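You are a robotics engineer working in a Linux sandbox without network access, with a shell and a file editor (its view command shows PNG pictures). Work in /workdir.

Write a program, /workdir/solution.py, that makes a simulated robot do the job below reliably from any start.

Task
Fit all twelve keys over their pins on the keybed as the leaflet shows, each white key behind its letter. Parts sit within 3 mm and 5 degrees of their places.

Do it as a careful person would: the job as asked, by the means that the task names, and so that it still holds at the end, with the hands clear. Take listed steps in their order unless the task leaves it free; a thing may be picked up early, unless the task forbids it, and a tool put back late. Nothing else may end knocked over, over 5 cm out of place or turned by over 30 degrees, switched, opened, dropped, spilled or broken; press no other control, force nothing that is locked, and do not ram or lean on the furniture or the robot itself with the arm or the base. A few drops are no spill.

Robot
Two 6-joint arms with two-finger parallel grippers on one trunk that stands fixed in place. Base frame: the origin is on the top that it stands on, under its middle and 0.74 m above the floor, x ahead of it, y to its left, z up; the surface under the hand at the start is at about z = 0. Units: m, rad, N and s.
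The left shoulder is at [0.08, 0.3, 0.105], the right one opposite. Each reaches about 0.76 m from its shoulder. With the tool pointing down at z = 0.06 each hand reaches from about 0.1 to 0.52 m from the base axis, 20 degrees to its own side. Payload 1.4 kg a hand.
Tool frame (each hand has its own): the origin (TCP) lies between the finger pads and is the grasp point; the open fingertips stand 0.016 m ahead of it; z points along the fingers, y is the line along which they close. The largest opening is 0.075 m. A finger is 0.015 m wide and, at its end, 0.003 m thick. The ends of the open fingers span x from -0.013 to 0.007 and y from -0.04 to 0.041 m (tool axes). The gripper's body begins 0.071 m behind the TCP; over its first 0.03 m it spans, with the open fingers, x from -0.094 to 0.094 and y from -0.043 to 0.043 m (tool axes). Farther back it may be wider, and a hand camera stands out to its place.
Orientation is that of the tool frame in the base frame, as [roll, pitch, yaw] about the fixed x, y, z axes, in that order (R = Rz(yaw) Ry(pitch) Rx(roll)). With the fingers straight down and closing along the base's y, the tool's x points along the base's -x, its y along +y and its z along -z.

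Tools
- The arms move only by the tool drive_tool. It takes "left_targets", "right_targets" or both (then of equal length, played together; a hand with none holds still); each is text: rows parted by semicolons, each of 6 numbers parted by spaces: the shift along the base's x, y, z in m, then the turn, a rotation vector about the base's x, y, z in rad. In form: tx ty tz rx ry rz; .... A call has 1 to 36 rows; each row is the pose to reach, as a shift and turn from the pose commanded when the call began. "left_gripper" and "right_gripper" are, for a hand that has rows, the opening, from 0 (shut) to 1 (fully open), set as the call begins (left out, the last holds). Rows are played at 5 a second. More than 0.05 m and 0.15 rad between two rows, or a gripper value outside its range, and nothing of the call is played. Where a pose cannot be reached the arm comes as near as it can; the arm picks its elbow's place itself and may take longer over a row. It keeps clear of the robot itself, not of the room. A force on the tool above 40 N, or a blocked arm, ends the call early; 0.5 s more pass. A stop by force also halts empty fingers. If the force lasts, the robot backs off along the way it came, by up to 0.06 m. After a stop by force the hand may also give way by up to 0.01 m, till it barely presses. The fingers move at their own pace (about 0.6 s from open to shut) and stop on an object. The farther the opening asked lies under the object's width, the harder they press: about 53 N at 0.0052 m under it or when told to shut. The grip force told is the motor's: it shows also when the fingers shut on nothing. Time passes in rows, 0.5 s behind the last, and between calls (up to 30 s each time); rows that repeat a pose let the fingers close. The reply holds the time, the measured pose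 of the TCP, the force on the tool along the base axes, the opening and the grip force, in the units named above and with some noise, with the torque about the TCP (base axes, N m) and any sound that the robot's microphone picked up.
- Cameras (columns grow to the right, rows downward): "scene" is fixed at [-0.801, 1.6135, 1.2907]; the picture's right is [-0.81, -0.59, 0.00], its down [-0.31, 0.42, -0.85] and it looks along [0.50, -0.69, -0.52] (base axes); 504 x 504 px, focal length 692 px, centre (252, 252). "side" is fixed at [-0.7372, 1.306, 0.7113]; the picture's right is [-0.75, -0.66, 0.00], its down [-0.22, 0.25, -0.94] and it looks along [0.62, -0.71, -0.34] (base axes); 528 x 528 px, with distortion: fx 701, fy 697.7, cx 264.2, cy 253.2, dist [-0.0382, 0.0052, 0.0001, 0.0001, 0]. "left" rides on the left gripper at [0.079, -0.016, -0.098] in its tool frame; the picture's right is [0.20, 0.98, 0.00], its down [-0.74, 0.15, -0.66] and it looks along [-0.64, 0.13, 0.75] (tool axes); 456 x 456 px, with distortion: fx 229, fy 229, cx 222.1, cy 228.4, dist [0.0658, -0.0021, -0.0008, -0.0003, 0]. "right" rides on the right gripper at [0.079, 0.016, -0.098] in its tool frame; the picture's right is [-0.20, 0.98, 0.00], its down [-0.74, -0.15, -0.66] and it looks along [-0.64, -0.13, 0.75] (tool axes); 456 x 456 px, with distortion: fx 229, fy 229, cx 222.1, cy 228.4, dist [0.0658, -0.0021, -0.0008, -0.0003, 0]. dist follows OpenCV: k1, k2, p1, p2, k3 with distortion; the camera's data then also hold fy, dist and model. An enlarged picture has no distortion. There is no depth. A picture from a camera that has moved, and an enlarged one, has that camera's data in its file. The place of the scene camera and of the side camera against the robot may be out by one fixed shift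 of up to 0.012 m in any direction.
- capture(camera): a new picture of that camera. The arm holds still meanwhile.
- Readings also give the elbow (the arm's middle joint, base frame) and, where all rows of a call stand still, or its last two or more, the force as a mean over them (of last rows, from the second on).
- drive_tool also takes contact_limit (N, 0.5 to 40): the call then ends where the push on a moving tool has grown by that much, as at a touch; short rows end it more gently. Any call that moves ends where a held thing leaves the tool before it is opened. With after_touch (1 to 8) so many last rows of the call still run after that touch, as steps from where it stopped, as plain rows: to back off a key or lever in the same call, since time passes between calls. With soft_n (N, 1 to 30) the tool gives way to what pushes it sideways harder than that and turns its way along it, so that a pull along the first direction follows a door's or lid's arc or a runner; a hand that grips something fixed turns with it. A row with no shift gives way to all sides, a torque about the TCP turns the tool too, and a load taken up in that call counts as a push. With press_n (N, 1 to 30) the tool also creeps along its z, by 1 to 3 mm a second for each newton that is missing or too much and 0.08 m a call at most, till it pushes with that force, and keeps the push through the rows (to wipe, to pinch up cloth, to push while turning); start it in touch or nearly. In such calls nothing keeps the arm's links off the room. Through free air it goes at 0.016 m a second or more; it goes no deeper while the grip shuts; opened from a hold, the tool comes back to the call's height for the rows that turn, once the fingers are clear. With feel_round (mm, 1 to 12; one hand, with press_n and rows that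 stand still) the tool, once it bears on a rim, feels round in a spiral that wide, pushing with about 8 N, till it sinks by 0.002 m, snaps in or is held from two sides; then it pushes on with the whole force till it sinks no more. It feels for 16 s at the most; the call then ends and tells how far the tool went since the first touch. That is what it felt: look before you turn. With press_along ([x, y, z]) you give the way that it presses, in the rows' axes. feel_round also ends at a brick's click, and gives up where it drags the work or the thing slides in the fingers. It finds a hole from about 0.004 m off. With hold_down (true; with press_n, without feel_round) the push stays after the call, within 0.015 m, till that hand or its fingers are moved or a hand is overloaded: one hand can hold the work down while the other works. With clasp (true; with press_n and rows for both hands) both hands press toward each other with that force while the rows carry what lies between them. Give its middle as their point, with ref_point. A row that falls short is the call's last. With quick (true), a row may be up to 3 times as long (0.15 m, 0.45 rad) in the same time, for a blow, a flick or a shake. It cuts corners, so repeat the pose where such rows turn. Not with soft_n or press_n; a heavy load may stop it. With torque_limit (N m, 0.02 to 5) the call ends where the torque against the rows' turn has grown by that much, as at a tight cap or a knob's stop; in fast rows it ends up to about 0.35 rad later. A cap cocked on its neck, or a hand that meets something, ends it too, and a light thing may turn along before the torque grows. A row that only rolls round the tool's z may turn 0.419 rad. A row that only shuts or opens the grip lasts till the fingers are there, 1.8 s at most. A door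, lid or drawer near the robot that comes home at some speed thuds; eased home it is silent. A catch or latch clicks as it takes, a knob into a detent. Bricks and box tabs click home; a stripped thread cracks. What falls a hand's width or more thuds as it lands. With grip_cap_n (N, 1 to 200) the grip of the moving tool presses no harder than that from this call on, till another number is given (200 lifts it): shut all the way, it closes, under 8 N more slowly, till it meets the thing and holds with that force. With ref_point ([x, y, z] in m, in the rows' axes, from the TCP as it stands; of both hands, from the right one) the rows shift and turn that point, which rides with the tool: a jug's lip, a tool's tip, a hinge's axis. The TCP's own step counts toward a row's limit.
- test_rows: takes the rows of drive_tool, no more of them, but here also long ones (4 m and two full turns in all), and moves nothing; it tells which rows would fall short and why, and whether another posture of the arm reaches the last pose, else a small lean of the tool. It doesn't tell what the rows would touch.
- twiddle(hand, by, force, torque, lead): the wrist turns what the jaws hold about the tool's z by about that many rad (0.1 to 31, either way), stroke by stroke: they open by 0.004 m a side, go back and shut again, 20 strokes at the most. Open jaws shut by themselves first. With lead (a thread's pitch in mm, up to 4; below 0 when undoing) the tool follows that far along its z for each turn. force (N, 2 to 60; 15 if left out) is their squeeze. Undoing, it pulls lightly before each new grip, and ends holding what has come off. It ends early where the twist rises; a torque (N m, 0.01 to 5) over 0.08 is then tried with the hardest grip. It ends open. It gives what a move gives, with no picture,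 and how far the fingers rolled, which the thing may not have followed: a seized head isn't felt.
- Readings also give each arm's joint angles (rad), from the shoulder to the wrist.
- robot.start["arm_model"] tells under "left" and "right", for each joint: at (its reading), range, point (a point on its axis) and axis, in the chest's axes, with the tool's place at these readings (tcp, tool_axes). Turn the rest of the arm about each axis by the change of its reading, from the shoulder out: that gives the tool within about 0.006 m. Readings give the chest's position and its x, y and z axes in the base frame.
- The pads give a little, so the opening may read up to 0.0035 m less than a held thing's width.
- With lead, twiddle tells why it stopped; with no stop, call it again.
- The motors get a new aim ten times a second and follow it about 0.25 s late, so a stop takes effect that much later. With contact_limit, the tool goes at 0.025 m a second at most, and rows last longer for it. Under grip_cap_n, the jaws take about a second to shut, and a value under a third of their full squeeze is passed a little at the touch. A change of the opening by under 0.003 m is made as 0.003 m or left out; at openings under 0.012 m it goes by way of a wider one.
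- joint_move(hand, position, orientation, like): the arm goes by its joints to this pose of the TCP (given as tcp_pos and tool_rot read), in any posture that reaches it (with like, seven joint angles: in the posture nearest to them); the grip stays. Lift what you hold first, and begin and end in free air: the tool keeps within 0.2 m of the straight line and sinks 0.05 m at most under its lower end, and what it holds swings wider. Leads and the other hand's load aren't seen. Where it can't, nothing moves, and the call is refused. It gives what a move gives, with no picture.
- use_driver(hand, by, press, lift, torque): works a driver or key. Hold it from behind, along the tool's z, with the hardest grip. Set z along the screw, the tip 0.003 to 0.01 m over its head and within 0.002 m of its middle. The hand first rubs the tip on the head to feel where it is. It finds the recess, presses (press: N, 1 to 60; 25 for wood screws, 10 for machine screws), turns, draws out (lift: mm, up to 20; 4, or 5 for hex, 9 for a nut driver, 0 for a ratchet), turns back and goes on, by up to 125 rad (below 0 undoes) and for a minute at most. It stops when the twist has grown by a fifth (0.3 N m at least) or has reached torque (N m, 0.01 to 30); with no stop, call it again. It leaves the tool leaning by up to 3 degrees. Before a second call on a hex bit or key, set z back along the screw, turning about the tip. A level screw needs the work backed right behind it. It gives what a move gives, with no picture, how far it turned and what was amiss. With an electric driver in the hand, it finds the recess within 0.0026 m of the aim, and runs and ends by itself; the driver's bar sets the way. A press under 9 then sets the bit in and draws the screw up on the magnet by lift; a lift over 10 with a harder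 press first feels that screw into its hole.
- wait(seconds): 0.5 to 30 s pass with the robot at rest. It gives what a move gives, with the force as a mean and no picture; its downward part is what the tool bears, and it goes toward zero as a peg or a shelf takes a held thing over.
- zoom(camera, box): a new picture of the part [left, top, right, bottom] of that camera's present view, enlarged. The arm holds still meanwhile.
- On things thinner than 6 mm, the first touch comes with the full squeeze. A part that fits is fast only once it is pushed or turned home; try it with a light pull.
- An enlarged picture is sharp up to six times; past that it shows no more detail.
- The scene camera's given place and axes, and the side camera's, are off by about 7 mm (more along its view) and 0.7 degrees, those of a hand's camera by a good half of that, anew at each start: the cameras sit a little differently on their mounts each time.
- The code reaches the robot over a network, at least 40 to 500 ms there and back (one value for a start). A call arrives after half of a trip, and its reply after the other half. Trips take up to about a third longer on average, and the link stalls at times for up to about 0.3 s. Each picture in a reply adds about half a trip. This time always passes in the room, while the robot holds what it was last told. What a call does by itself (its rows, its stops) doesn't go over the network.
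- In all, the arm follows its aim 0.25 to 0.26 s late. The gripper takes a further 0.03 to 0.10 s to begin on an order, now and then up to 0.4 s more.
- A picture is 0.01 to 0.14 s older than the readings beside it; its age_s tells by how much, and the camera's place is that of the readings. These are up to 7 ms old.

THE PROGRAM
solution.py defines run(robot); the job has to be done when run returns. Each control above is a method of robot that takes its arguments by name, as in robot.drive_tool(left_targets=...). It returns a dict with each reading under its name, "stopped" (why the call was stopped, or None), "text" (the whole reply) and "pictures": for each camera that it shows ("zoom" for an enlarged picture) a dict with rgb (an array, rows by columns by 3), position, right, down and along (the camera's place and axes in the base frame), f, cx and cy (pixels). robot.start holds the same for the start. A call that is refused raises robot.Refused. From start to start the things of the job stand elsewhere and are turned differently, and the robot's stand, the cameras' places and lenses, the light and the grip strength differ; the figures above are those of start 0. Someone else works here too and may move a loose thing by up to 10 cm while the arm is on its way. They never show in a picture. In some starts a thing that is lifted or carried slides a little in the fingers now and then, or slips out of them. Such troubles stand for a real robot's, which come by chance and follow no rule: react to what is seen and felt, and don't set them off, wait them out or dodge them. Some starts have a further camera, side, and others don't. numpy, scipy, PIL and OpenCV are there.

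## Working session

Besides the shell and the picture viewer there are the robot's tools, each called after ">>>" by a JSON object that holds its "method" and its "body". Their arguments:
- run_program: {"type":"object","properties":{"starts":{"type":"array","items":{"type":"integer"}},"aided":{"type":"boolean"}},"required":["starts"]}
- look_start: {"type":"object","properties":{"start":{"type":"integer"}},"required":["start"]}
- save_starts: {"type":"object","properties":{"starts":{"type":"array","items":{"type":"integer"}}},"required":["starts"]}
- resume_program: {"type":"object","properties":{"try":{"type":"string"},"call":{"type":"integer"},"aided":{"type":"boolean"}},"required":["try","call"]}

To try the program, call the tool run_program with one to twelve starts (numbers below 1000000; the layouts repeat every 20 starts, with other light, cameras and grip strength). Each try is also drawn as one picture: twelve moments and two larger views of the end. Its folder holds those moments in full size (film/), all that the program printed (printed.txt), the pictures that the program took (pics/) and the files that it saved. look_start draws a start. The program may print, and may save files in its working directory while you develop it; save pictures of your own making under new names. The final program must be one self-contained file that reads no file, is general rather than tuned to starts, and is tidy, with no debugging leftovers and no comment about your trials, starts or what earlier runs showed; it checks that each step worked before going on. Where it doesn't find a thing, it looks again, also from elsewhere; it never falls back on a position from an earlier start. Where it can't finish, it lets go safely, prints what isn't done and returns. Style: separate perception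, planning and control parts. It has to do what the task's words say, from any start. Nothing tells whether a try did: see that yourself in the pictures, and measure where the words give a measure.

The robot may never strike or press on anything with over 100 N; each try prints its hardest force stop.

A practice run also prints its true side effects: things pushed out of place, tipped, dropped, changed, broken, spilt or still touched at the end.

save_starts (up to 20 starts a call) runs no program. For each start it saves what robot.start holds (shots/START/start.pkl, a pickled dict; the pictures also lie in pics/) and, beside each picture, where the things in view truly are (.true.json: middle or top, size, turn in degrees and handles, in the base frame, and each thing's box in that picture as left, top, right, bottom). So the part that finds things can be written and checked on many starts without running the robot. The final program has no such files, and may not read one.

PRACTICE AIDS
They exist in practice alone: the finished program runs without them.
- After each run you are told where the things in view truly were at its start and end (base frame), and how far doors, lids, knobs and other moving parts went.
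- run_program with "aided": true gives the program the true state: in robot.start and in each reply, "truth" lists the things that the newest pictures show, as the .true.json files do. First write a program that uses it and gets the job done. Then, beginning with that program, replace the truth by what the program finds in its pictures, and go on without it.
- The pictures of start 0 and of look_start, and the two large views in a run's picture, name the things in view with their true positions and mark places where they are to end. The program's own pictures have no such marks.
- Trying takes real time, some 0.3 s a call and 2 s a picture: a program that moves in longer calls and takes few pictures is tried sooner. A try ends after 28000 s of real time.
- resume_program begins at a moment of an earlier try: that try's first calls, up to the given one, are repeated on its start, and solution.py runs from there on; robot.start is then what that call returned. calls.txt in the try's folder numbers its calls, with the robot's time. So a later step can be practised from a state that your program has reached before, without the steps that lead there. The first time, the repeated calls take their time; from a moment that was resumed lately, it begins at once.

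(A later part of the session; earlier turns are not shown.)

```bash
cd /workdir; cat src/b_see.py
```

```text
# ======================================================================================================================
# Perception
# ======================================================================================================================

# How far a body may be from where it is believed to be: along it, across it and upward.
FIXED = spread(0.01, 0.002)
ON_BOARD = spread((15, 15, 0.05), (0.03, 0.03, 6))
ON_PINS = spread((0.4, 0.3, 0.3), (0.4, 0.15, 0.15))
OVER_PINS = spread((1, 0.7, 6), (0.7, 4, 0.4))
IN_FINGERS = spread((4, 0.5, 3), (0.4, 4, 0.4))
GRIPPED = spread(0.25, 0.2)
OFFERED = spread(4, 2)
ASKEW = spread((6, 6, 0.1), (0.1, 0.1, 3))
ANYHOW = spread(10, (20, 10, 10))


@dataclass(eq=False)
class Body:
    """The keybed or a key. A held key's pose is in the frame of its hand's camera, with the face toward the hand."""
    kind: str
    pose: np.ndarray
    slack: np.ndarray
    seat: Seat = None
    held: bool = False
    face: int = 0

    @property
    def shape(self):
        return KEY_SHAPES.get(self.kind, KEYBED_SHAPE)

    @property
    def centre(self):
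        return apply(self.pose, self.shape.centre)

    @property
    def covariance(self):
        turn = adjoint(rolled(-self.face))
        return turn @ self.slack @ turn.T

    @property
    def flat_pose(self):
        """The pose in which it would rest on the board at its place."""
        return flat(*self.centre[:2], heading(self.pose)) @ self.shape.rest(self.face)

    @property
    def loose(self):
        return self.kind in KEY_SHAPES and not self.seat and not self.held


def cast(shapes, poses, origins, directions):
    """For each ray: how far along it a shape is met, which one that is (-1: none), and the block and its paint."""
    origins, directions = np.broadcast_arrays(origins, directions)
    count = len(origins)
    distance, which, block, paint = np.full(count, np.inf), np.full(count, -1), np.full(count, 0), np.full(count, BOARD)
    for index, (shape, frame) in enumerate(zip(shapes, poses)):
        reach, part = shape.cast(apply(inverse(frame), origins), directions @ frame[:3, :3])
        near = reach < distance
        distance[near], which[near], block[near], paint[near] = reach[near], index, part[near], shape.paint[part[near]]
    return distance, which, block, paint


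def room(bodies, points, direction=(0.0, 0.0, -1.0)):
    """How far each point can go this way till it meets one of the bodies or the board; below 0 if it is past that."""
    origins = points - 100 * np.array(direction)
    distance = cast([body.shape for body in bodies], [body.pose for body in bodies], origins, direction)[0]
    return np.minimum(distance - 100, points[:, 2] / -direction[2])


def finger_outlines(opening):
    return [(FINGER + (0, opening / 2, 0)) * (1, side, 1) for side in (1, -1)]


class Picture:
    """A picture from a hand camera, with its colours balanced on the board. Points are given in the camera's frame."""

    def __init__(self, shot, usual_gain=1.4):
        rgb = np.array(shot["rgb"], np.float32)
        board = rgb[(rgb[..., 2] > 1.4 * rgb[..., 0]) & (rgb[..., 2] > 60)]
        self.gain = COLOURS[BOARD] / np.median(board, axis=0) if len(board) > 5000 else usual_gain
        self.rgb = rgb * np.float32(self.gain)
        self.focal = np.array([shot["f"], shot.get("fy", shot["f"])])
        self.middle = np.array([shot["cx"], shot["cy"]]) - 0.5
        self.distortion = shot.get("dist", np.zeros(5))
        self.hidden = np.zeros(self.rgb.shape[:2], bool)

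    def project(self, points):
        k1, k2, p1, p2, k3 = self.distortion
        depth = np.maximum(points[..., 2], 1e-3)
        x, y = np.clip(points[..., 0] / depth, -9, 9), np.clip(points[..., 1] / depth, -9, 9)
        r = np.minimum(x * x + y * y, 4)
        gain = 1 + r * (k1 + r * (k2 + r * k3))
        bent = [x * gain + 2 * p1 * x * y + p2 * (r + 2 * x * x), y * gain + p1 * (r + 2 * y * y) + 2 * p2 * x * y]
        return np.stack(bent, -1) * self.focal + self.middle

    def sample(self, pixels):
        pixels = pixels.astype(np.float32)
        return cv2.remap(self.rgb, pixels[..., 0], pixels[..., 1], cv2.INTER_CUBIC, borderMode=cv2.BORDER_REPLICATE)

    def lookup(self, image, points, outside):
        """The values of an image of this picture's size at these points."""
        column, row = np.moveaxis(np.rint(self.project(points)).astype(int), -1, 0)
        rows, columns = self.hidden.shape
        inside = (points[..., 2] > 10) & (column > 3) & (row > 3) & (column < columns - 4) & (row < rows - 4)
        return np.where(inside, image[row.clip(0, rows - 1), column.clip(0, columns - 1)], outside)

    def shows(self, points):
        return ~self.lookup(self.hidden, points, True)

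    def hide_gripper(self, mount, opening):
        """Leave out of all later use what the fingers and the gripper's body cover."""
        mask = np.zeros(self.hidden.shape, np.uint8)
        parts = [list(product((6, 20), (-70, 0, 70), (-56, -85)))]
        for outline in finger_outlines(opening):
            base = [outline[0] * (1, 1.06, 1.25), outline[0] * (1, 1.06, 1), outline[3] - (0, 0, 75)]
            parts += [outline[1:], np.vstack([outline[[0, 1, 5]], base])]
        for part in parts:
            pixels = self.project(apply(inverse(mount), part))
            cv2.fillConvexPoly(mask, cv2.convexHull(np.rint(pixels).astype(np.int32)), 1)
        mask[int(self.middle[1] + self.focal[1] / 2):] = 1
        self.hidden = cv2.dilate(mask, cv2.getStructuringElement(cv2.MORPH_ELLIPSE, (7, 7))) > 0

    @cached_property
    def paints(self):
        """The paint that each pixel seems to show."""
        red, green, blue = np.moveaxis(cv2.GaussianBlur(self.rgb, (0, 0), 0.7), -1, 0)
        dark = np.uint8((blue < 56) | ((blue < 100) & (red > 0.49 * blue) & (red < blue)))
        tests = {UNSEEN: self.hidden,
                 FELT: (red > 1.55 * green) & (red > 35),
                 WOOD: (red > blue) & (red > 35),
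                 IVORY: (red > 120) & (red > 0.7 * blue),
                 EBONY: cv2.morphologyEx(dark, cv2.MORPH_OPEN, np.ones((5, 5), np.uint8)) > 0,
                 BOARD: red < 0.52 * blue}
        return np.select(list(tests.values()), list(tests), OTHER).astype(np.uint8)

    def find_edges(self, points, tangents, outward, contrasts, reach):
        """Search across each expected edge, this many pixels either way, for a step of colour as in contrasts."""
        pixels = self.project(points)
        along = unit(self.project(points + 0.1 * tangents) - pixels)
        across = along[:, ::-1] * (1, -1)
        across *= np.sign(((self.project(points + 0.1 * outward) - pixels) * across).sum(1))[:, None]
        steps = np.arange(-reach - 4, reach + 4.1, 0.5)
        line = pixels[:, None] + steps[:, None] * across[:, None]
        profile = sum(self.sample(line + side * along[:, None]) for side in (-1.2, 0, 1.2)) / 3
        taps = np.arange(-3, 3.1, 0.5)
        kernel = taps * np.exp(-taps ** 2 / 2)
        signal = (profile * unit(contrasts)[:, None]).sum(2)
        slope = cv2.filter2D(signal, -1, kernel[None] / kernel[taps > 0].sum(), borderType=cv2.BORDER_REPLICATE)
        before, peak, after = slope[:, 7:-9], slope[:, 8:-8], slope[:, 9:-7]
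        strength = np.linalg.norm(contrasts, axis=1)[:, None]
        is_peak = (peak >= before) & (peak > after) & (peak > np.maximum(0.05 * strength, 5))
        merit = is_peak * np.minimum(peak, 0.5 * strength) * np.exp(-0.5 * (steps[8:-8] / reach) ** 2)
        best = np.arange(len(points)), merit.argmax(1)
        bend = np.minimum(before[best] - 2 * peak[best] + after[best], -1e-6)
        offset = steps[8:-8][best[1]] + 0.25 * (before[best] - after[best]) / bend
        # Blur makes the brighter side of an edge look a little wider than it is.
        inner, middle, outer = (profile[best[0], best[1] + index].mean(1) for index in (4, 8, 12))
        offset += 0.16 * np.clip((outer - inner) / (middle + 10), -1.5, 1.5)
        return Edges(self, pixels + offset[:, None] * across, across, is_peak[best])


@dataclass
class Edges:
    """Where a picture shows the edges that were searched for."""
    picture: Picture
    pixels: np.ndarray
    across: np.ndarray
    found: np.ndarray

    def misses(self, points):
        miss = ((self.picture.project(points) - self.pixels) * self.across).sum(1)
        return np.where(self.found, miss, 1e3)

    def equations(self, points, tolerance):
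        """The points' misses in pixels and their slopes against a twist in the camera's frame, weighted robustly."""
        miss = self.misses(points)
        slope = np.stack([(self.misses(points + 0.05 * axis) - miss) / 0.05 for axis in np.eye(3)], 1)
        weight = self.found / (1 + (miss / tolerance) ** 2) / max(1.0, tolerance)
        return weight * miss, weight[:, None] * np.c_[slope, np.cross(points, slope)]


def fit_mount(picture, opening, nominal, mount):
    """Move the camera on the tool till the fingers' outline lies on the picture's; tell what share of it does."""
    information = np.linalg.inv(spread(6, 0.25))
    rows = [(start + share * (end - start), unit(end - start), side)
            for outline, side in zip(finger_outlines(opening), (1, -1))
            for start, end, count in zip(outline, outline[1:], (16, 10, 2, 5, 12))
            for share in np.linspace(0.15, 0.6 if end[0] < -20 else 0.85, count)]
    outline, directions, sides = map(np.array, zip(*rows))
    contrasts = np.tile((-25.0, 5.0, 40.0), (len(outline), 1))
    for reach in (20, 14, 10, 7, 5, 3, 2, 2):
        points, tangents = apply(inverse(mount), outline), directions @ mount[:3, :3]
        outward = unit(np.cross(points, tangents)) * sides[:, None]
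        edges = picture.find_edges(points, tangents, outward, contrasts, reach)
        for _ in range(3):
            miss, slope = edges.equations(apply(inverse(mount), outline), max(0.5, reach / 2))
            pull = slope.T @ miss - information @ to_twist(inverse(nominal) @ mount)
            mount = mount @ from_twist(np.linalg.solve(slope.T @ slope + information, pull))
    hits = np.abs(edges.misses(apply(inverse(mount), outline))) < 0.8
    return mount, min(hits[sides == side].mean() for side in (1, -1))


def find_mount(picture, opening, nominal):
    """The camera's pose on the tool that fits a picture of the open fingers best, and how well it does."""
    starts = [nominal @ pose(shift) for shift in product((0, -6, 6), (0, -6, 6), (0, -9, 9))]
    return max((fit_mount(picture, opening, nominal, start) for start in starts), key=lambda fit: fit[1])


@dataclass
class Match:
    """What a picture says about the camera's pose and the bodies in view."""
    camera: np.ndarray
    covariance: np.ndarray
    poses: dict
    overall: float = 0.0  # the share of all expected edges that are there
    support: dict = field(default_factory=dict)  # the same for each body; the keybed's counts the keys on it
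    evidence: dict = field(default_factory=dict)  # how many edge points were expected
    slack: dict = field(default_factory=dict)  # how uncertain each body's pose still is

    def shows(self, body):
        return self.evidence.get(body, 0) >= 25

    def confirms(self, body, needed=0.6):
        return self.shows(body) and self.support[body] >= needed

    def denies(self, body):
        return self.evidence.get(body, 0) >= 40 and self.support[body] < 0.4

    def fixed(self, without=None):
        """The bodies as they were seen, to serve as the backdrop of another match."""
        return [replace(body, pose=frame) for body, frame in self.poses.items() if body is not without]


def is_home(seen, key):
    """Whether a match shows a key of the keybed down on its pins."""
    return seen.confirms(key, 0.7) and np.abs(hole_errors(key.kind, seen.poses[key], key.pose)).max() < 2


def expected_edges(picture, shapes, poses, count):
    """The edge points that should show of the first few shapes, which have these poses in the camera's frame.

    Each comes with its owner, its place on it, its direction, the way out, whether it bounds a face that is seen
    almost edge-on, and two colour steps to look for: one that is blind to the steps close beside it, and the plain one.
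    """
    parts = []
    for index, (shape, frame) in enumerate(zip(shapes[:count], poses)):
        sight = unit(shape.edge - inverse(frame)[:3, 3])
        corner = shape.edge_normals.sum(1) / (1 + shape.edge_normals.prod(1).sum(1, keepdims=True))
        outward = unit(np.cross(sight, shape.tangent))
        outward *= np.sign((outward * corner).sum(1))[:, None]
        rounded = shape.edge + (outward - corner) * shape.radius[shape.edge_block, None]
        facing = -(sight[:, None] * shape.edge_normals).sum(2)
        keep = (facing > 0).any(1) & picture.shows(apply(frame, shape.edge))
        grazing = (np.abs(shape.tangent[:, 0]) > 0.9) & (np.abs(sight[:, 1]) < 0.4)
        edge_on = ((facing > 0) & (facing < 0.15)).any(1)
        turn = frame[:3, :3].T
        columns = (np.full(len(keep), index), rounded, apply(frame, shape.edge), shape.tangent @ turn, outward @ turn,
                   shape.edge_block, grazing, edge_on)
        parts.append([column[keep] for column in columns])
    owner, local, points, tangents, outward, block, grazing, edge_on = map(np.concatenate, zip(*parts))
    pixel = outward * points[:, 2:] / picture.focal[0]
    rays = np.concatenate([points + step * pixel for step in (-2.5, -0.8, 0.8, 2.5, -0.1, 0.1)])
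    distance, which, part, paints = (values.reshape(6, -1) for values in cast(shapes, poses, np.zeros(3), rays))
    steps = np.diff(COLOURS[paints[:4]], axis=0)
    beside = steps[[0, 2]].transpose(1, 0, 2)
    overlap = np.linalg.solve(beside @ beside.transpose(0, 2, 1) + 100 * np.eye(2), beside @ steps[1][..., None])
    blind = steps[1] - (overlap * beside).sum(1)
    keep = (which[4] == owner) & (part[4] == block) & (distance[5] > 0.99) & (np.linalg.norm(blind, axis=1) > 45)
    keep &= ((paints[4] == paints[1]) | (paints[5] == paints[2])) & ~np.isin(paints[1:3], (IVORY, SHADED_IVORY)).all(0)
    # At a grazing angle, the side of a black key mirrors its surroundings.
    keep &= ~(grazing & (which[1] == which[2]) & (np.sort(paints[1:3], axis=0).T == (WOOD, EBONY)).all(1))
    return [values[keep] for values in (owner, local, tangents, outward, edge_on, blind, steps[1])]


def match(picture, camera, covariance, bodies, reach, start=None, backdrop=()):
    """Move the camera and the bodies, each within its uncertainty, till the models' edges lie on the picture's.

    The start may give other poses than the believed ones to begin with; the camera's stands under None. The bodies of
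    the backdrop stay as they are.
    """
    priors = [camera] + [body.pose for body in bodies]
    frames = [(start or {}).get(body, prior) for body, prior in zip([None] + bodies, priors)]
    information = np.linalg.inv(block_diag(covariance, *[body.covariance for body in bodies]))
< truncated lines 283-492 >
...p.mgrid[rear:front:-0.25, left:right:-0.25], 0, -1)
    points = apply(frame, np.insert(spots, 2, KEY_SHAPES["D"].size[2], axis=2))
    if picture.shows(points).mean() < 0.97:
        return None
    grey = picture.sample(picture.project(points)).mean(2)
    dark, light = np.percentile(grey, (4, 70))
    ink = np.clip((light - grey) / max(light - dark, 1), 0, 1)
    _, labels, stats, middles = cv2.connectedComponentsWithStats(np.uint8(ink > 0.5))
    central = np.abs(middles / ink.shape[::-1] - 0.5).max(1) < 0.3
    wanted = [label for label in np.nonzero(central & (stats[:, cv2.CC_STAT_AREA] > 60))[0] if label]
    if dark > 0.75 * light or not wanted:
        return None
    seen = glyph(ink * cv2.dilate(np.uint8(np.isin(labels, wanted)), np.ones((7, 7), np.uint8)))
    (best, letter), (second, _) = sorted(((seen @ sample, name) for name, sample in GLYPHS.items()), reverse=True)[:2]
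    return letter if best > max(0.7, second + 0.05) else None


def paints_agree(picture, camera, key, known):
    """Whether a key is in plain sight and has its own paints there, which the known bodies don't account for."""
    frames = [body.pose if body.held else inverse(camera) @ body.pose for body in [key] + known]
    points = apply(frames[0], key.shape.core)
    _, which, _, own = cast([body.shape for body in [key] + known], frames, np.zeros(3), points)
    behind = cast([body.shape for body in known], frames[1:], np.zeros(3), points)[3]
    own[own == SHADED_IVORY] = IVORY
    seen = picture.lookup(picture.paints, points, UNSEEN)
    visible = (which == 0) & (seen != UNSEEN)
    # Shade makes any paint look black, and ebony may mirror the board.
    wrong = (seen != own) & (np.isin(seen, (FELT, IVORY, WOOD)) | (seen == BOARD) & (own != EBONY))
    wood = visible & (own == WOOD)
    fresh = wood & (seen == WOOD) & (behind != WOOD)
    in_sight = (which == 0).mean() > 0.7 and visible.mean() > (0.5 if key.slack is ON_BOARD else 0.7)
    return in_sight and wrong[visible].mean() < 0.16 and fresh.sum() > 0.3 * wood.sum()


def is_buried(key, bodies):
    """Whether a good part of a key would lie within or under other bodies."""
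    return (room(bodies, apply(key.pose, key.shape.core[::7]) + (0, 0, 2)) < 0).mean() > 0.3


def upper_face(frame):
    return round(np.arctan2(*frame[2, 1:3]) / (np.pi / 2)) % 4


def triangulate(views, key):
    """Fit a key to two matched pictures in turn, each adding to what the other told; tell how well it fits both."""
    core = apply(key.pose, key.shape.core)
    others = [(picture, seen) for picture, seen in views[1:]
              if picture.shows(apply(inverse(seen.camera), core)).mean() > 0.6]
    if not others:
        return 0.0
    key.face, fits = 0, []
    for (picture, seen), reach in zip([others[0], views[0]] * 2, (19, 8, 5, 3)):
        fitted = match(picture, seen.camera, seen.covariance, [key], reach, backdrop=seen.fixed())
        if fitted.evidence.get(key, 0) < 45:
            return 0.0
        key.pose, key.slack = fitted.poses[key], fitted.slack[key]
        fits.append(fitted.support[key])
    key.face, key.slack = upper_face(key.pose), ASKEW
    fit = min(fits[2:]) * paints_agree(picture, fitted.camera, key, seen.fixed())
    if np.abs(apply(key.pose, key.shape.corners) - apply(key.flat_pose, key.shape.corners)).max() < 4:
        key.pose = key.flat_pose
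    return fit


def recognise(views, key):
    """Fit a guessed key to matched pictures and read its letter; tell how well it fits, or 0 unless it is whole."""
    picture, seen = views[0]
    for reach in (13, 8):
        fitted = match(picture, seen.camera, seen.covariance, [key], reach, backdrop=seen.fixed())
        key.pose, frame = fitted.poses[key], inverse(fitted.camera) @ fitted.poses[key]
        key.face = upper_face(key.pose)
        if key.kind != BLACK and key.face == 0:
            key.kind = read_letter(picture, frame)
        if not key.kind or not fitted.confirms(key, 0.2):
            return 0.0
    ends = key.shape.corners[np.abs(key.shape.corners[:, 0] - key.shape.centre[0]) > key.shape.centre[0] - 1]
    if not picture.shows(apply(frame, ends)).all() or fitted.evidence[key] < 60:
        return 0.0
    fit = fitted.support[key] * paints_agree(picture, fitted.camera, key, seen.fixed())
    if key.slack is ON_BOARD or fit < 0.7:
        return fit
    key.slack = fitted.slack[key]
    return triangulate(views, key)


def new_keys(views, templates):
    """The keys that the first of some matched pictures shows besides the known ones.

    One picture doesn't tell how high a key lies. So a key that doesn't stand on the board must also fit another.
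    """
    picture, seen = views[0]
    view, resting = TopView(picture, seen.camera, seen.fixed()), [body for body in seen.fixed() if not body.held]
    guesses = [guess for template in (templates if views[1:] else STANDING) for guess in view.candidates(template)]
    guesses = [key for _, key in sorted(guesses, key=lambda guess: -guess[0]) if not is_buried(key, resting)][:60]
    fits, new = {key: recognise(views, key) for key in guesses}, []
    # A black key's shape also fits part of a white one.
    for key in sorted(guesses, key=lambda key: -fits[key] - 0.05 * (key.slack is ON_BOARD) + 0.1 * (key.kind == BLACK)):
        if fits[key] >= 0.85 and not is_buried(key, resting + new):
            new.append(key)
    return new


class Calibration:
    """A running estimate of where an arm's tool and camera truly are for given joint readings.

    Its state is the base's shift, the six joint offsets, and a twist at the tool that fades as the arm moves on.
    """
    PASSING = spread(1.2, 0.25)

    def __init__(self, chain, mount):
        self.chain, self.mount = chain, mount
        self.state = np.r_[0, 0, -BOARD_THICKNESS, np.zeros(12)]
        self.last_angles = chain.rest
        self.doubt()

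    def doubt(self):
        """Trust the estimate no more than at first, till the keybed has been found."""
        self.covariance = np.diag(np.r_[40, 40, 5, np.array([3, 1.5, 1.5, 3, 3, 3]) * DEG, np.zeros(6)] ** 2)
        self.covariance[9:, 9:] = self.PASSING
        self.anchored = False

    def tool(self, angles, state=None):
        state = self.state if state is None else state
        return pose(state[:3]) @ self.chain.forward(angles + state[3:9])[0] @ from_twist(state[9:])

    def angles(self, tool):
        """The joint readings at which the tool is truly at this pose, or None."""
        angles = self.chain.solve(pose(-self.state[:3]) @ tool @ inverse(from_twist(self.state[9:])))
        return None if angles is None else angles - self.state[3:9]

    def nearest_angles(self, tool):
        """The same, or else the readings within the joints' ranges that bring the tool nearest to the pose."""
        angles, ranges = self.angles(tool), (self.chain.limits + (0.02, -0.02)).T
        if self.chain.margin(angles) > 0.02:
            return angles
        start = np.clip(self.last_angles if angles is None else angles, *ranges)
        return least_squares(lambda trial: difference(tool, self.tool(trial)) * np.repeat((1, 200), 3), start,
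                             bounds=ranges).x

    def predict(self, angles):
        """The camera's pose at these joint readings, and its covariance."""
        keep = 0.8 * np.exp(-np.linalg.norm(angles - self.last_angles) / 0.3)
        fade = np.r_[np.ones(9), np.full(6, keep)]
        self.state, self.last_angles = self.state * fade, angles
        self.covariance *= np.outer(fade, fade)
        self.covariance[9:, 9:] += (1 - keep ** 2) * self.PASSING
        camera, slopes = self.linearised()
        return camera, slopes @ self.covariance @ slopes.T

    def linearised(self):
        camera = self.tool(self.last_angles) @ self.mount
        nudged = [self.tool(self.last_angles, self.state + nudge) @ self.mount for nudge in np.eye(15) * 1e-5]
        return camera, np.array([to_twist(inverse(camera) @ other) / 1e-5 for other in nudged]).T

    def correct(self, seen):
        """Take over what a match says about the camera whose pose was last predicted."""
        for _ in range(3):
            camera, slopes = self.linearised()
            expected = slopes @ self.covariance @ slopes.T
            gain = self.covariance @ slopes.T @ np.linalg.inv(expected)
            self.state = self.state + gain @ to_twist(inverse(camera) @ seen.camera)
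        self.covariance -= gain @ (expected - seen.covariance) @ gain.T
        self.anchored = True


class Ground:
    """A map of where the board has been seen to be bare, and where something unknown has been seen on it."""
    CELL, ORIGIN = 3.0, np.array([0.0, -660.0])

    def __init__(self):
        self.cells = np.insert(np.moveaxis(np.mgrid[:220, :440], 0, -1) * self.CELL + self.ORIGIN, 2, 0, axis=2)
        self.paint = np.full(self.cells.shape[:2], UNSEEN)

    def update(self, picture, seen):
        covered = widened(expected_paints(picture, seen.camera, seen.fixed()) != BOARD, 5)
        near = np.linalg.norm(self.cells - seen.camera[:3, 3], axis=2) < 2 * seen.camera[2, 3]
        points = apply(inverse(seen.camera), self.cells[near])
        paint = picture.lookup(np.where(covered, UNSEEN, picture.paints), points, UNSEEN)
        self.paint[near] = np.where(np.isin(paint, (BOARD, WOOD, IVORY)), paint, self.paint[near])

    def index(self, points):
        return np.rint((points[..., :2] - self.ORIGIN) / self.CELL).astype(int).clip(0, np.array(self.paint.shape) - 1)

    def clearance(self, bodies, points):
        """How far these points are from the bodies and from wherever else the board isn't known to be bare."""
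        unknown = widened(~widened(self.paint == BOARD, 6), 6)
        taken = np.uint8(unknown | widened(~widened(~np.isin(self.paint, (WOOD, IVORY)), 1), 1))
        for body in bodies:
            for corners in apply(body.pose, body.shape.corners).reshape(-1, 8, 3):
                cv2.fillConvexPoly(taken, cv2.convexHull(np.int32(self.index(corners)[:, ::-1])), 1)
        distance = cv2.distanceTransform(1 - taken, cv2.DIST_L2, 5) * self.CELL
        return distance[tuple(np.moveaxis(self.index(points), -1, 0))]


class Scene:
    """Where the keybed and the keys are believed to be."""

    def __init__(self):
        self.keybed = None
        self.keys = []
        self.last_seen = {}
        self.ground = Ground()
        self.views = []

    def resting(self, without=None):
        return [body for body in [self.keybed] + self.keys if body not in (None, without) and not body.held]

    def loose(self, kind):
        return [key for key in self.keys if key.kind == kind and key.loose]

    def occupant(self, seat):
        return next((key for key in self.keys if key.seat is seat), None)

    def place_of(self, seat):
        return self.keybed.pose @ seat.pose

    def missing(self, kind):
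        """How many keys of a kind aren't known."""
        return sum(seat.kind == kind for seat in SEATS) - sum(key.kind == kind for key in self.keys)

    def fit(self, key, seat):
        key.pose, key.slack, key.seat = self.place_of(seat), ON_PINS, seat

    def drop(self, key):
        self.keys = [other for other in self.keys if other is not key]

    def lose(self, key):
        """Give up a key's pose, but remember where to look for it."""
        self.drop(key)
        self.last_seen[key.kind] = key.centre

    def admit(self, new):
        """Take in keys that have just been found. If that makes too many, the nearest like one has moved here."""
        for key in new:
            if self.missing(key.kind) <= 0:
                stale = [other for other in self.loose(key.kind) if other not in new and key.slack is ON_BOARD]
                if not stale:
                    continue
                self.drop(min(stale, key=lambda other: np.linalg.norm(other.centre - key.centre)))
            self.keys.append(key)

    def locate_keybed(self, picture, camera, covariance):
        """Search the picture for the keybed, and return the camera's pose as the keybed tells it, or None."""
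        patches, found = TopView(picture, camera).felt_patches(), []
        frames = [patch @ flat(0, 0, quarter * np.pi / 2) for patch, quarter in product(patches, range(4))]
        for frame in frames + ([self.keybed.pose] if self.keybed else []):
            guess = Body("keybed", frame, ON_BOARD)
            seated = [replace(key, pose=guess.pose @ key.seat.pose, slack=ON_BOARD) for key in self.keys if key.seat]
            seen = match(picture, camera, covariance, [guess] + seated, 26)
            if seen.confirms(guess) and seen.evidence[guess] > 250:
                found.append((seen.support[guess], seen.poses[guess], seen.camera))
        if not found:
            return None
        _, frame, camera = max(found, key=lambda entry: entry[0])
        self.keybed = self.keybed or Body("keybed", flat(*frame[:2, 3], heading(frame)), FIXED)
        return self.keybed.pose @ inverse(frame) @ camera

    def update(self, picture, calibration, angles, load=None, focus=(), templates=()):
        """Bring the scene and an arm's calibration in line with a new picture, and return the match.

        The keys in focus are searched for more widely, and the templates tell which unknown keys to search for.
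        """
        camera, covariance = calibration.predict(angles)
        loads = [load] if load else []
        if calibration.anchored:
            seen = match_scene(picture, camera, covariance, self.resting() + loads)
        elif (start := self.locate_keybed(picture, camera, covariance)) is not None:
            seen = match(picture, camera, covariance, self.resting() + loads, 13, {None: start})
        else:
            return Match(camera, covariance, {})
        in_view = seen.evidence.get(self.keybed, 0)
        if in_view > 250 and not seen.confirms(self.keybed, 0.45):
            calibration.doubt()
        if in_view > 60 and not is_settled(covariance) and not seen.confirms(self.keybed, 0.8):
            return Match(camera, covariance, {})
        for key in focus:
            refit(picture, seen, key)
        gone = [key for key in self.keys if key.loose and seen.denies(key)]
        for key in gone:
            self.lose(key)
            del seen.poses[key]
        self.views = [(picture, seen)] + self.views[:3] if templates else []
        if templates or gone:
            self.admit(new_keys(self.views or [(picture, seen)], templates or STANDING))
            seen = match(picture, camera, covariance, self.resting() + loads, 3, {None: seen.camera, **seen.poses})
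        if any(seen.confirms(body) for body in self.resting()) and (in_view <= 250 or seen.confirms(self.keybed, 0.45)):
            calibration.correct(seen)
        for key in self.keys:
            if key.loose and (seen.confirms(key, 0.4) if key in focus else seen.confirms(key, 0.85)):
                key.pose = seen.poses[key]
        self.ground.update(picture, seen)
        return seen
```

```bash
cd /workdir; ls runs/024_start340/ runs/024_start340/pics | head -60; cat dev/show.py; cat dev/t20.py; cat dev/t33.py; cat src/z_debug.py
```

```text
runs/024_start340/:
calls.txt
film
film.png
log.pkl
log.txt
pics
printed.txt
solution.py

runs/024_start340/pics:
000_left.json
000_left.png
000_right.json
000_right.png
000_scene.json
000_scene.png
000_side.json
000_side.png
004_left.json
004_left.png
006_left.json
006_left.png
009_left.json
009_left.png
011_left.json
011_left.png
014_left.json
014_left.png
017_left.json
017_left.png
019_left.json
019_left.png
022_left.json
022_left.png
024_left.json
024_left.png
027_left.json
027_left.png
029_left.json
029_left.png
032_left.json
032_left.png
034_left.json
034_left.png
037_left.json
037_left.png
039_left.json
039_left.png
042_left.json
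042_left.png
047_right.json
047_right.png
049_right.json
049_right.png
052_right.json
052_right.png
054_right.json
054_right.png
057_right.json
# show.py RUN n1 n2 ... : overlays of logged looks
exec(open('/workdir/dev/lib.py').read())
def load(run):
    return pickle.load(open(f'/workdir/runs/{run}/log.pkl','rb'))
def pic_of(e):
    p=Picture({**e['shot'],'rgb':cv2.imdecode(e['shot']['rgb'],1)},e.get('gain',1.4)); p.hide_gripper(e['mount'],e['op']); return p
def bodies_of(rows): return [Body(k,p,next((x for x in (FIXED,ON_BOARD,ON_PINS,OVER_PINS,IN_FINGERS,GRIPPED,ASKEW,ANYHOW,OFFERED) if np.allclose(x,s)),s),next((x for x in SEATS if x.name==n),None),*h) for k,p,s,n,*h in rows]
if __name__=='__main__':
    import os
    L=load(sys.argv[1]); E={e['n']:e for e in L['log'] if e['kind']=='pic'}; ims=[]
    k=float(os.environ.get('K',1.3)); box=[int(v) for v in os.environ.get('BOX','0 0 456 310').split()]
    for a in sys.argv[2:]:
        e=E[int(a)]; im=draw(pic_of(e),e['cam'],[] if os.environ.get('RAW') else bodies_of(e['bodies']),k=k,rows=456)
        ims.append(label(im[int(box[1]*k):int(box[3]*k),int(box[0]*k):int(box[2]*k)],a))
    mont(ims,min(len(ims),int(1850/ims[0].shape[1])))
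# replay all exploring looks of the first survey with the present code, from an empty list of keys
exec(open('dev/t14.py').read().split("if __name__=='__main__':\n  ims")[0])
for r in sys.argv[1:]:
    L=load(r); first=[e['n'] for e in L['log'] if e['kind']=='snap'][0]; sc=Scene(); t=time.time(); low=[]
    for e in L['log']:
        if e['kind']=='pic' and e['n']<=first and e['bodies']:
            sc.keybed=bodies_of(e['bodies'])[0]; c=calib(L,e)
            m=sc.update(pic_of(e),c,e["angles"],None,(),STANDING); low+=['%d:%s%d/%.2f'%(e['n'],b.kind[:2],m.evidence[b],m.support[b]) for b in m.support if m.evidence[b]>40 and m.support[b]<.8]
    print(r,'%.0fs'%(time.time()-t),len(sc.keys),''.join(sorted(k.kind[0] for k in sc.keys)),low)
# replay the looks in which an arm was not anchored
exec(open('dev/t14.py').read().split("if __name__=='__main__':\n  ims")[0])
for a in sys.argv[1:]:
    r,ns=a.split(':'); L=load(r)
    for e in L['log']:
        if e['kind']!='pic' or e['cal'][3] or not e['prior'] or (ns and e['n'] not in eval(ns+',')): continue
        B=bodies_of(e['prior']); sc=Scene(); sc.keybed,sc.keys=B[0],[b for b in B[1:] if not b.held]; c=calib(L,e); t=time.time(); pred=c.tool(e['angles'])@c.mount
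        m=sc.update(pic_of(e),c,e['angles'])
        print(r,e['n'],'%.0fs'%(time.time()-t),'anchored' if c.anchored else '-',m.evidence.get(sc.keybed),round(m.support.get(sc.keybed,0),2),degs(difference(m.camera,pred)).round(1),'vs log',degs(difference(m.camera,e['cam'])).round(1),flush=True)


# ---- debug ----
import sys, pickle, time, traceback, copy
LOG = []; SAID = []; T0 = [0.0]; NCALL = [0]
def _f(v, n=1): return '(' + ' '.join(f'{x:.{n}f}' for x in np.ravel(v)) + ')'
def _d(t): return _f(np.asarray(t) * [1, 1, 1, 1 / DEG, 1 / DEG, 1 / DEG])
def P(*a): LOG.append(dict(kind='text', text=' '.join(str(x) for x in a), n=NCALL[0]))
_print = print
def print(*a):
    P('PRINT', *a); SAID.append(f'[{NCALL[0]}] ' + ' '.join(map(str, a)))
class Spy:
    def __init__(s, r): s.r = r; s.start = r.start; s.Refused = r.Refused; s.last = None
    def __getattr__(s, name):
        def call(**k):
            NCALL[0] += 1; rep = getattr(s.r, name)(**k); s.last = rep
            if name == 'drive_tool':
                h = 'left' if 'left_targets' in k else 'right'; rows = k[h + '_targets'].split(';')
                odd = [str(v)[:90] for kk, v in rep.items() if 'reach' in kk or 'sound' in kk or 'hear' in kk]
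                P('   drive', h[0], len(rows), _d(np.array(rows[-1].split(), float) * [1000, 1000, 1000, 1, 1, 1]), {kk: v for kk, v in k.items() if 'targets' not in kk} or '', 'F', _f(rep[h + '_wrist_force'], 0), 'op', round(rep[h + '_opening'] * 1000, 1), 't', rep['time_s'], rep['stopped'] or '', odd or '')
            return rep
        return call
_look = Arm.look
def look(s, focus=(), templates=()):
    before = list(s.scene.keys); s0 = s.scene.resting() + [s.load] * bool(s.load); pred = s.tool @ s.mount; t = time.time(); prior = [copy.copy(b) for b in s.scene.resting() + [s.load] * bool(s.load)]; cal = copy.deepcopy(s.calibration)
    m = _look(s, focus, templates); explore = bool(templates)
    shot = s.robot.last['pictures'][s.side]
    bodies = [replace(b, pose=m.poses[b]) for b in m.poses]
    LOG.append(dict(kind='pic', gain=s.gain, n=NCALL[0], side=s.side, shot={**shot, 'rgb': cv2.imencode('.png', np.asarray(shot['rgb']))[1]}, mount=s.mount, op=s.opening, cam=m.camera, angles=s.angles,
                    cal=(cal.state, cal.covariance, cal.last_angles, cal.anchored), truth=s.robot.last.get('truth'), focus=[i for i, b in enumerate(s0) if b in focus], ntemp=len(templates),
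                    prior=[(b.kind, b.pose, b.slack, b.seat and b.seat.name, b.held, b.face) for b in prior], bodies=[(b.kind, b.pose, b.slack, b.seat and b.seat.name, b.held, b.face) for b in bodies]))
    P('  look', s.side[0], '%.1fs' % (time.time() - t), _d(difference(m.camera, pred)), ' '.join('%s%s:%d/%.2f' % ('*' if b.held else '' if b in before or b.kind == 'keybed' else '+', b.kind[:2] + ('^%d' % b.face) * bool(b.face), m.evidence[b], m.support[b]) for b in m.support if m.evidence[b] > 20 and (b.held or b in focus or b not in before or m.support[b] < .7 or explore)),
      ('GONE ' + str([k.kind for k in before if k not in s.scene.keys])) * any(k not in s.scene.keys for k in before),
      '' if s.calibration.anchored else 'UNANCHORED', '' if m.evidence else 'EMPTY', ('hand ' + _d(to_twist(inverse(POINTING_DOWN) @ s.mount @ m.poses[s.load]))) if s.load and s.load in m.poses else '')
    return m
Arm.look = look
_he = hole_errors
_ih = is_home
def is_home(m, k):
    r = _ih(m, k)
    if k in m.support and (not r or sys._getframe(1).f_code.co_name != 'inspect'): e = _he(k.kind, m.poses[k], k.pose); P('    holes off', k.seat.name.replace(' sharp', '#'), _f(-e[0], 2), _f(-e[1], 2), '%d/%d%%' % (m.evidence[k], 100 * m.support[k]), '' if r else 'NOT HOME')
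    return r
_wl = Arm.watch_load
def watch_load(arm):
    before, tight = arm.load.pose, arm.load.slack is GRIPPED; m = _wl(arm); d = _he(arm.load.kind, before, arm.load.pose)
    if np.abs(d).max() > (1.5 if tight else 4.5): print('slid' if tight else 'gripped', arm.load.kind, _f(d))
    return m
Arm.watch_load = watch_load
_sl = Arm.sight_load
def sight_load(arm, *a):
    f = _sl(arm, *a)
    near = min(SEATS, key=lambda x: np.linalg.norm(arm.scene.place_of(x)[:3, 3] - f[:3, 3])); e = -_he(arm.load.kind, f, arm.scene.place_of(near))
    if np.abs(e[:, :2]).max() < 10: P('    at', _f(e[0], 1), _f(e[1], 1))
    return f
Arm.sight_load = sight_load
_nt = Planner.next_transfer
def next_transfer(s):
    t = time.time(); r = _nt(s); g = r.grasp
    P('PLAN %.1fs' % (time.time() - t), r.side, 'face', g.face, 'station', g.station, 'bite %.1f' % g.bite, 'pitch', g.pitch, 'rev' * g.reverse, 'play', g.play, 'stopover' * r.is_stopover, 'handover' * bool(r.taker))
    return r
Planner.next_transfer = next_transfer
def _trace(cls, name):
    f = getattr(cls, name)
    def g(s, *a, **k):
        P(name.upper(), getattr(s, 'side', ''), *[x.side if isinstance(x, Arm) else x.name if isinstance(x, Seat) else x.kind + _f(x.centre, 0) if isinstance(x, Body) else _f(x[:3, 3], 0) if isinstance(x, np.ndarray) and x.ndim == 2 else '' if isinstance(x, (list, Grasp)) else _f(x, 0) if isinstance(x, np.ndarray) else x for x in a]); r = f(s, *a, **k); return r
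    setattr(cls, name, g)
for _n in 'go_and_see anchor fill verify inspect search finish'.split(): _trace(Job, _n)
for _n in 'pick lay_down insert align release press put_away hand_over reach_round'.split(): _trace(Arm, _n)
def _rows(B): return [(b.kind, b.pose, b.slack, b.seat and b.seat.name, b.held, b.face) for b in B]
def snapshot(job):
    LOG.append(dict(kind='snap', n=NCALL[0], bodies=_rows([job.scene.keybed] + job.scene.keys), ground=job.scene.ground.paint.astype(np.uint8),
                    arms={k: copy.deepcopy({**{a: v for a, v in vars(arm).items() if isinstance(v, (np.ndarray, float))}, 'cal': {a: v for a, v in vars(arm.calibration).items() if a != 'chain'}}) for k, arm in job.arms.items()}))
_fill = Job.fill
def fill(s, *a):
    snapshot(s); return _fill(s, *a)
Job.fill = fill
_work = Job.work
def work(s):
    try: _work(s)
    except Exception as x: P(traceback.format_exc()); print("CRASH", repr(x)); raise
Job.work = work
_run = run
def run(robot):
    try: _run(Spy(robot))
    except Exception as x: P(traceback.format_exc()); print("CRASH", repr(x))
    finally:
        pickle.dump(dict(log=LOG, start={k: v for k, v in robot.start.items()}), open('log.pkl', 'wb'))
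        open('log.txt', 'w').write('\n'.join(f"{e['n']:4d} {e['text']}" for e in LOG if e['kind'] == 'text'))
        _print(len(SAID) - 1, 'messages', *[x[:70] for x in SAID[:-1] if 'DROP' not in x][:3 * (len(SAID) < 6)], *SAID[-1:])
```

```bash
cd /workdir; sed -n 280,495p src/b_see.py
```

```text
    priors = [camera] + [body.pose for body in bodies]
    frames = [(start or {}).get(body, prior) for body, prior in zip([None] + bodies, priors)]
    information = np.linalg.inv(block_diag(covariance, *[body.covariance for body in bodies]))
    everything = bodies + list(backdrop)

    def in_camera():
        back, poses = inverse(frames[0]), frames[1:] + [body.pose for body in backdrop]
        return [frame if body.held else back @ frame for body, frame in zip(everything, poses)]

    def placed(owner, local):
        poses = np.array(in_camera())[owner]
        return (poses[:, :3, :3] @ local[..., None])[..., 0] + poses[:, :3, 3]

    for width in [width for width in (26, 19, 13, 8, 5, 3) if width <= reach] + [2]:
        owner, local, tangents, outward, edge_on, blind, plain = expected_edges(
            picture, [body.shape for body in everything], in_camera(), len(bodies))
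        if not len(owner):
            return Match(camera, covariance, dict(zip(bodies, priors[1:])))
        edges = picture.find_edges(placed(owner, local), tangents, outward, blind, width)
        for tolerance in (width, width / 1.5, width / 2.5, width / 3):
            miss, slope = edges.equations(placed(owner, local), tolerance)
            slopes = np.zeros((len(miss), len(information)))
            for index, (body, frame) in enumerate(zip(bodies, in_camera())):
                own = owner == index
                slopes[own, :6] = 0 if body.held else -slope[own]
                slopes[own, 6 * index + 6:6 * index + 12] = slope[own] @ adjoint(frame)
            drift = np.concatenate([to_twist(inverse(prior) @ frame) for prior, frame in zip(priors, frames)])
            normal = slopes.T @ slopes + information
            step = -np.linalg.solve(normal, slopes.T @ miss + information @ drift)
            frames = [frame @ from_twist(twist) for frame, twist in zip(frames, step.reshape(-1, 6))]
    points = placed(owner, local)
    hue = plain - np.outer(plain @ unit(COLOURS[IVORY]), unit(COLOURS[IVORY]))
    searches = [edges] + [picture.find_edges(points, tangents, outward, contrasts, 2) for contrasts in (plain, hue)]
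    hit = np.any([np.abs(search.misses(points)) < 1.1 for search in searches], axis=0)
    # An edge that is missing in deep shade, or at a face that is seen almost edge-on, tells nothing.
    sides = picture.project(points)[:, None] + edges.across[:, None] * np.array([[-2], [2]])
    told = hit | ((picture.sample(sides).max((1, 2)) > 75) & ~edge_on)
    overall = hit.sum() / (told.sum() + 1)
    left = np.linalg.inv(normal).reshape(len(frames), 6, len(frames), 6)
    result = Match(frames[0], left[0, :, 0], dict(zip(bodies, frames[1:])), overall)
    for index, (body, frame) in enumerate(zip(bodies, in_camera())):
        lengthwise = np.abs(tangents @ frame[:3, 0]) > 0.5
        parts = [other for other, key in enumerate(bodies) if other == index or (key.seat and body.kind == "keybed")]
        groups = [hit[told & np.isin(owner, parts) & (lengthwise == kind)] for kind in (True, False)]
        result.support[body] = min((group.sum() + 1.5) / (len(group) + 2) for group in groups)
        result.evidence[body], result.slack[body] = sum(map(len, groups)), left[index + 1, :, index + 1]
    return result


def is_settled(covariance):
    """Whether a camera's pose is known well enough for the nearest edges in its picture to be the right ones."""
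    return np.trace(covariance[:3, :3]) < 4 ** 2


def match_scene(picture, camera, covariance, bodies):
    """The best match, trying other starts for the camera as long as many edges are missing."""
    shifts = list(np.vstack([np.eye(3), -np.eye(3)]) * 9)
    if not is_settled(covariance):
        shifts += [flat(0, 0, turn * np.pi / 4)[:3, 0] * radius for radius in (20, 34) for turn in range(8)]
    best = match(picture, camera, covariance, bodies, 13)
    for shift in shifts:
        if best.evidence and best.overall < (0.7 if is_settled(covariance) else 0.88):
            other = match(picture, camera, covariance, bodies, 13, {None: pose(shift) @ camera})
            best = other if other.overall > best.overall + 0.05 else best
    return best


def refit(picture, seen, key):
    """Amend a match for a key whose edges were only partly found, if it fits clearly better somewhere near."""
    slack, changes = key.slack, [pose((shift, 0, 0)) for shift in (0, 4, -4, 8, -8, 12, -12)]
    if key.seat:
        slack, (front, rear) = OVER_PINS, HOLES[key.kind][:, 0]
        changes = [pose((front, 0, first), (0, (first - second) / (rear - front), 0)) @ pose((-front, 0, 0))
                   for first, second in product((0, PIN_LENGTH / 2, PIN_LENGTH), repeat=2)]
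    elif key.held:
        slack, pivot = IN_FINGERS, pose(key.shape.centre) @ rolled(-key.face)
        changes += [pivot @ pose((0, 0, drop), (0, pitch * DEG, 0)) @ inverse(pivot)
                    for drop, pitch in product((0, -4), (0, 5, -5, 11, -11, 18, -18))]
    needed = seen.support.get(key, 1) + 0.1
    for change in changes:
        if needed < 0.92:
            guess = replace(key, pose=key.pose @ change, slack=slack)
            other = match(picture, seen.camera, FIXED, [guess], 5, backdrop=seen.fixed(key))
            if other.confirms(guess) and other.support[guess] > needed:
                seen.poses[key], seen.evidence[key] = other.poses[guess], other.evidence[guess]
                seen.support[key] = needed = other.support[guess]


class Template:
    """A key in one way of lying, as spots of each paint that it shows from above and a ring of spots around."""
    SPACING, COUNT = 3.0, 29

    def __init__(self, kind, slack, face=0, front=0.0, rear=0.0):
        shape = KEY_SHAPES[kind]
        rest = shape.rest(face, front, rear)
        corners = apply(rest, shape.corners)
        spots = grid(corners.min(0)[:2] - 3 * self.SPACING, corners.max(0)[:2] + 3 * self.SPACING, self.SPACING)
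        depth, which, _, paint = cast([shape], [rest], np.insert(spots, 2, 100, axis=1), (0.0, 0.0, -1.0))
        inside = which == 0
        gaps = np.linalg.norm(spots[:, None] - spots[inside], axis=2)
        nearest = np.nonzero(inside)[0][gaps.argmin(1)]
        paint, height = paint[nearest], 2 * np.rint(50 - depth[nearest] / 2)
        groups = [np.nonzero(inside & (paint == own))[0] for own in (WOOD, IVORY, EBONY)]
        groups.append(np.nonzero(np.abs(gaps.min(1) - 2 * self.SPACING) < self.SPACING / 2)[0])
        used = np.concatenate([group[np.linspace(0, len(group) - 1, self.COUNT).astype(int)]
                               for group in groups if len(group) > 20])
        end = spots[inside & (spots[:, 0] > spots[inside, 0].max() - 12)].mean(0)
        self.spots, self.inside, self.paint, self.height = spots[used] - end, inside[used], paint[used], height[used]
        self.key = Body(kind, pose(np.r_[-end, 0]) @ rest, slack, face=face)
        self.end_height = height[groups[0][-1]]


STANDING = [Template(kind, ON_BOARD) for kind in ("C", "D", "E", BLACK)]


@cache
def fallen(kind):
    """Templates for a key that lies on any face: first on the board, then on top of other things."""
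    heights = ((0, 0), (22, 0), (0, 22), (45, 0), (0, 45), (22, 22), (45, 22), (22, 45), (42, 42))
    return [Template(kind, ANYHOW, face, *ends) for ends, face in product(heights, range(4))]


def expected_paints(picture, camera, bodies):
    """The paints that a picture should show, roughly: higher blocks cover lower ones."""
    blocks = []
    for body in bodies:
        corners = apply(camera @ body.pose if body.held else body.pose, body.shape.corners).reshape(-1, 8, 3)
        blocks += zip(corners, body.shape.paint)
    image = np.full(picture.hidden.shape, BOARD, np.uint8)
    for corners, paint in sorted(blocks, key=lambda block: block[0][:, 2].max()):
        points = apply(inverse(camera), corners)
        points = np.linspace(points, points[np.roll(range(8), 4)], 8).reshape(-1, 3)
        pixels = np.int32(np.rint(picture.project(points[points[:, 2] > 20])))
        if len(pixels):
            cv2.fillConvexPoly(image, cv2.convexHull(pixels), int(IVORY if paint == SHADED_IVORY else paint))
    return image


def widened(mask, reach):
    disc = cv2.getStructuringElement(cv2.MORPH_ELLIPSE, (2 * reach + 1, 2 * reach + 1))
    return cv2.dilate(np.uint8(mask), disc) > 0


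class TopView:
    """The paints of a picture, laid out on level planes over the board, and which of them known bodies explain."""
    CELL, SPAN, MARGIN = 2.0, 560.0, 90

    def __init__(self, picture, camera, known=()):
        self.picture, self.camera, self.planes = picture, camera, {}
        expected, self.unexplained = expected_paints(picture, camera, known), picture.paints.copy()
        for paint in (FELT, IVORY, WOOD, EBONY):
            self.unexplained[widened(expected == paint, 3) & (picture.paints == paint)] = OTHER
        self.origin = camera[:2, 3] + camera[:2, 2] * 150 - self.SPAN / 2
        self.cells = np.moveaxis(np.mgrid[0:self.SPAN:self.CELL, 0:self.SPAN:self.CELL], 0, -1) + self.origin

    def plane(self, height):
        """All the paints at this height, and the unexplained ones."""
        if height not in self.planes:
            points = apply(inverse(self.camera), np.insert(self.cells, 2, height, axis=2))
            planes = [self.picture.lookup(image, points, UNSEEN) for image in (self.picture.paints, self.unexplained)]
            self.planes[height] = [np.pad(plane, self.MARGIN, constant_values=UNSEEN) for plane in planes]
        return self.planes[height]

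    def place(self, cells):
        return self.origin + (np.array(cells) - self.MARGIN) * self.CELL

    def felt_patches(self):
        """The flat pose of each patch of felt that is about as large as the keybed."""
        count, labels = cv2.connectedComponents(np.uint8(self.plane(28.0)[0] == FELT))
        boxes = [cv2.minAreaRect(np.argwhere(labels == label)) for label in range(1, count)]
        return [flat(*self.place(middle), angle * DEG) for middle, sides, angle in boxes
                if np.abs(np.array(sides) * self.CELL / KEYBED_SHAPE.size[:2] - 1).max() < 0.35]

    def candidates(self, template):
        """Keys, each with a score, that lie where the picture has the template's paints."""
        places = np.argwhere(self.plane(template.end_height)[1] == WOOD)
        places = places[np.linalg.norm(self.place(places) - self.camera[:2, 3], axis=1) < 1.35 * self.camera[2, 3]]
        places = places[::len(places) // 2000 + 1]
        floor, fits = np.isin(self.plane(0.0)[1], (BOARD, OTHER)), []
        for inside, paint, height in zip(template.inside, template.paint, template.height):
            paints, unexplained = self.plane(height)
            fit = paints == paint if inside else floor | (unexplained == BOARD) | (unexplained == OTHER)
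            fits.append(np.maximum(np.uint8(fit) * 2, paints == UNSEEN))
        fits, strides, scored = np.array(fits), np.array([len(floor), 1]), []
        for yaw in np.arange(0, 360, 3) * DEG:
            offsets = np.rint(template.spots @ flat(0, 0, yaw)[:2, :2].T / self.CELL).astype(int)
            hits = fits.ravel()[(places @ strides)[:, None] + offsets @ strides + np.arange(len(fits)) * floor.size]
            shares = hits.reshape(len(places), len(fits) // template.COUNT, template.COUNT).mean(2) / 2
            scores = (shares.min(1) + 2 * shares.mean(1)) / 3
            scored += [(scores[i], *self.place(places[i]), yaw) for i in np.argsort(-scores)[:60] if scores[i] > 0.7]
        chosen = []
        for score, x, y, yaw in sorted(scored, reverse=True):
            if all(np.hypot(x - other[1], y - other[2]) > 20 for other in chosen):
                chosen.append((score, x, y, yaw))
        return [(score, replace(template.key, pose=flat(*place) @ template.key.pose)) for score, *place in chosen]


def glyph(ink):
    """The inked part of an image at a standard size, for comparing letters."""
    rows, columns = np.nonzero(ink > 0.5)
    ink = ink[rows.min():rows.max() + 1, columns.min():columns.max() + 1]
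    ink = cv2.GaussianBlur(cv2.resize(np.float32(ink), (20, 26), interpolation=cv2.INTER_AREA), (0, 0), 1.0)
    return unit(ink.ravel() - ink.mean())


GLYPHS = {letter: glyph(cv2.putText(np.zeros((99, 99), np.uint8), letter, (9, 85), cv2.FONT_HERSHEY_SIMPLEX, 3, 1, 9))
          for letter in TAIL_OFFSETS}


def read_letter(picture, frame):
    """The letter on the head of a white key at this pose in the camera's frame; None if it isn't clear."""
    (front, right), (rear, left) = LETTER_AREA
    spots = np.moveaxis(np.mgrid[rear:front:-0.25, left:right:-0.25], 0, -1)
    points = apply(frame, np.insert(spots, 2, KEY_SHAPES["D"].size[2], axis=2))
    if picture.shows(points).mean() < 0.97:
        return None
```

```bash
cd /workdir; export OMP_NUM_THREADS=1 OPENBLAS_NUM_THREADS=1; RAW=1 K=1.0 BOX="0 0 456 400" python dev/show.py 024_start340 3 5 7 19 21 27 36 44; cat runs/024_start340/printed.txt
```

```text
2 messages [44] CRASH Setback("a place can't be looked at") [44] Stopping early: a place can't be looked at. [47] Not done: the keys C, D, E, F, G, A, B, C sharp, D sharp, F sharp, G sharp, A sharp aren't fitted.
```

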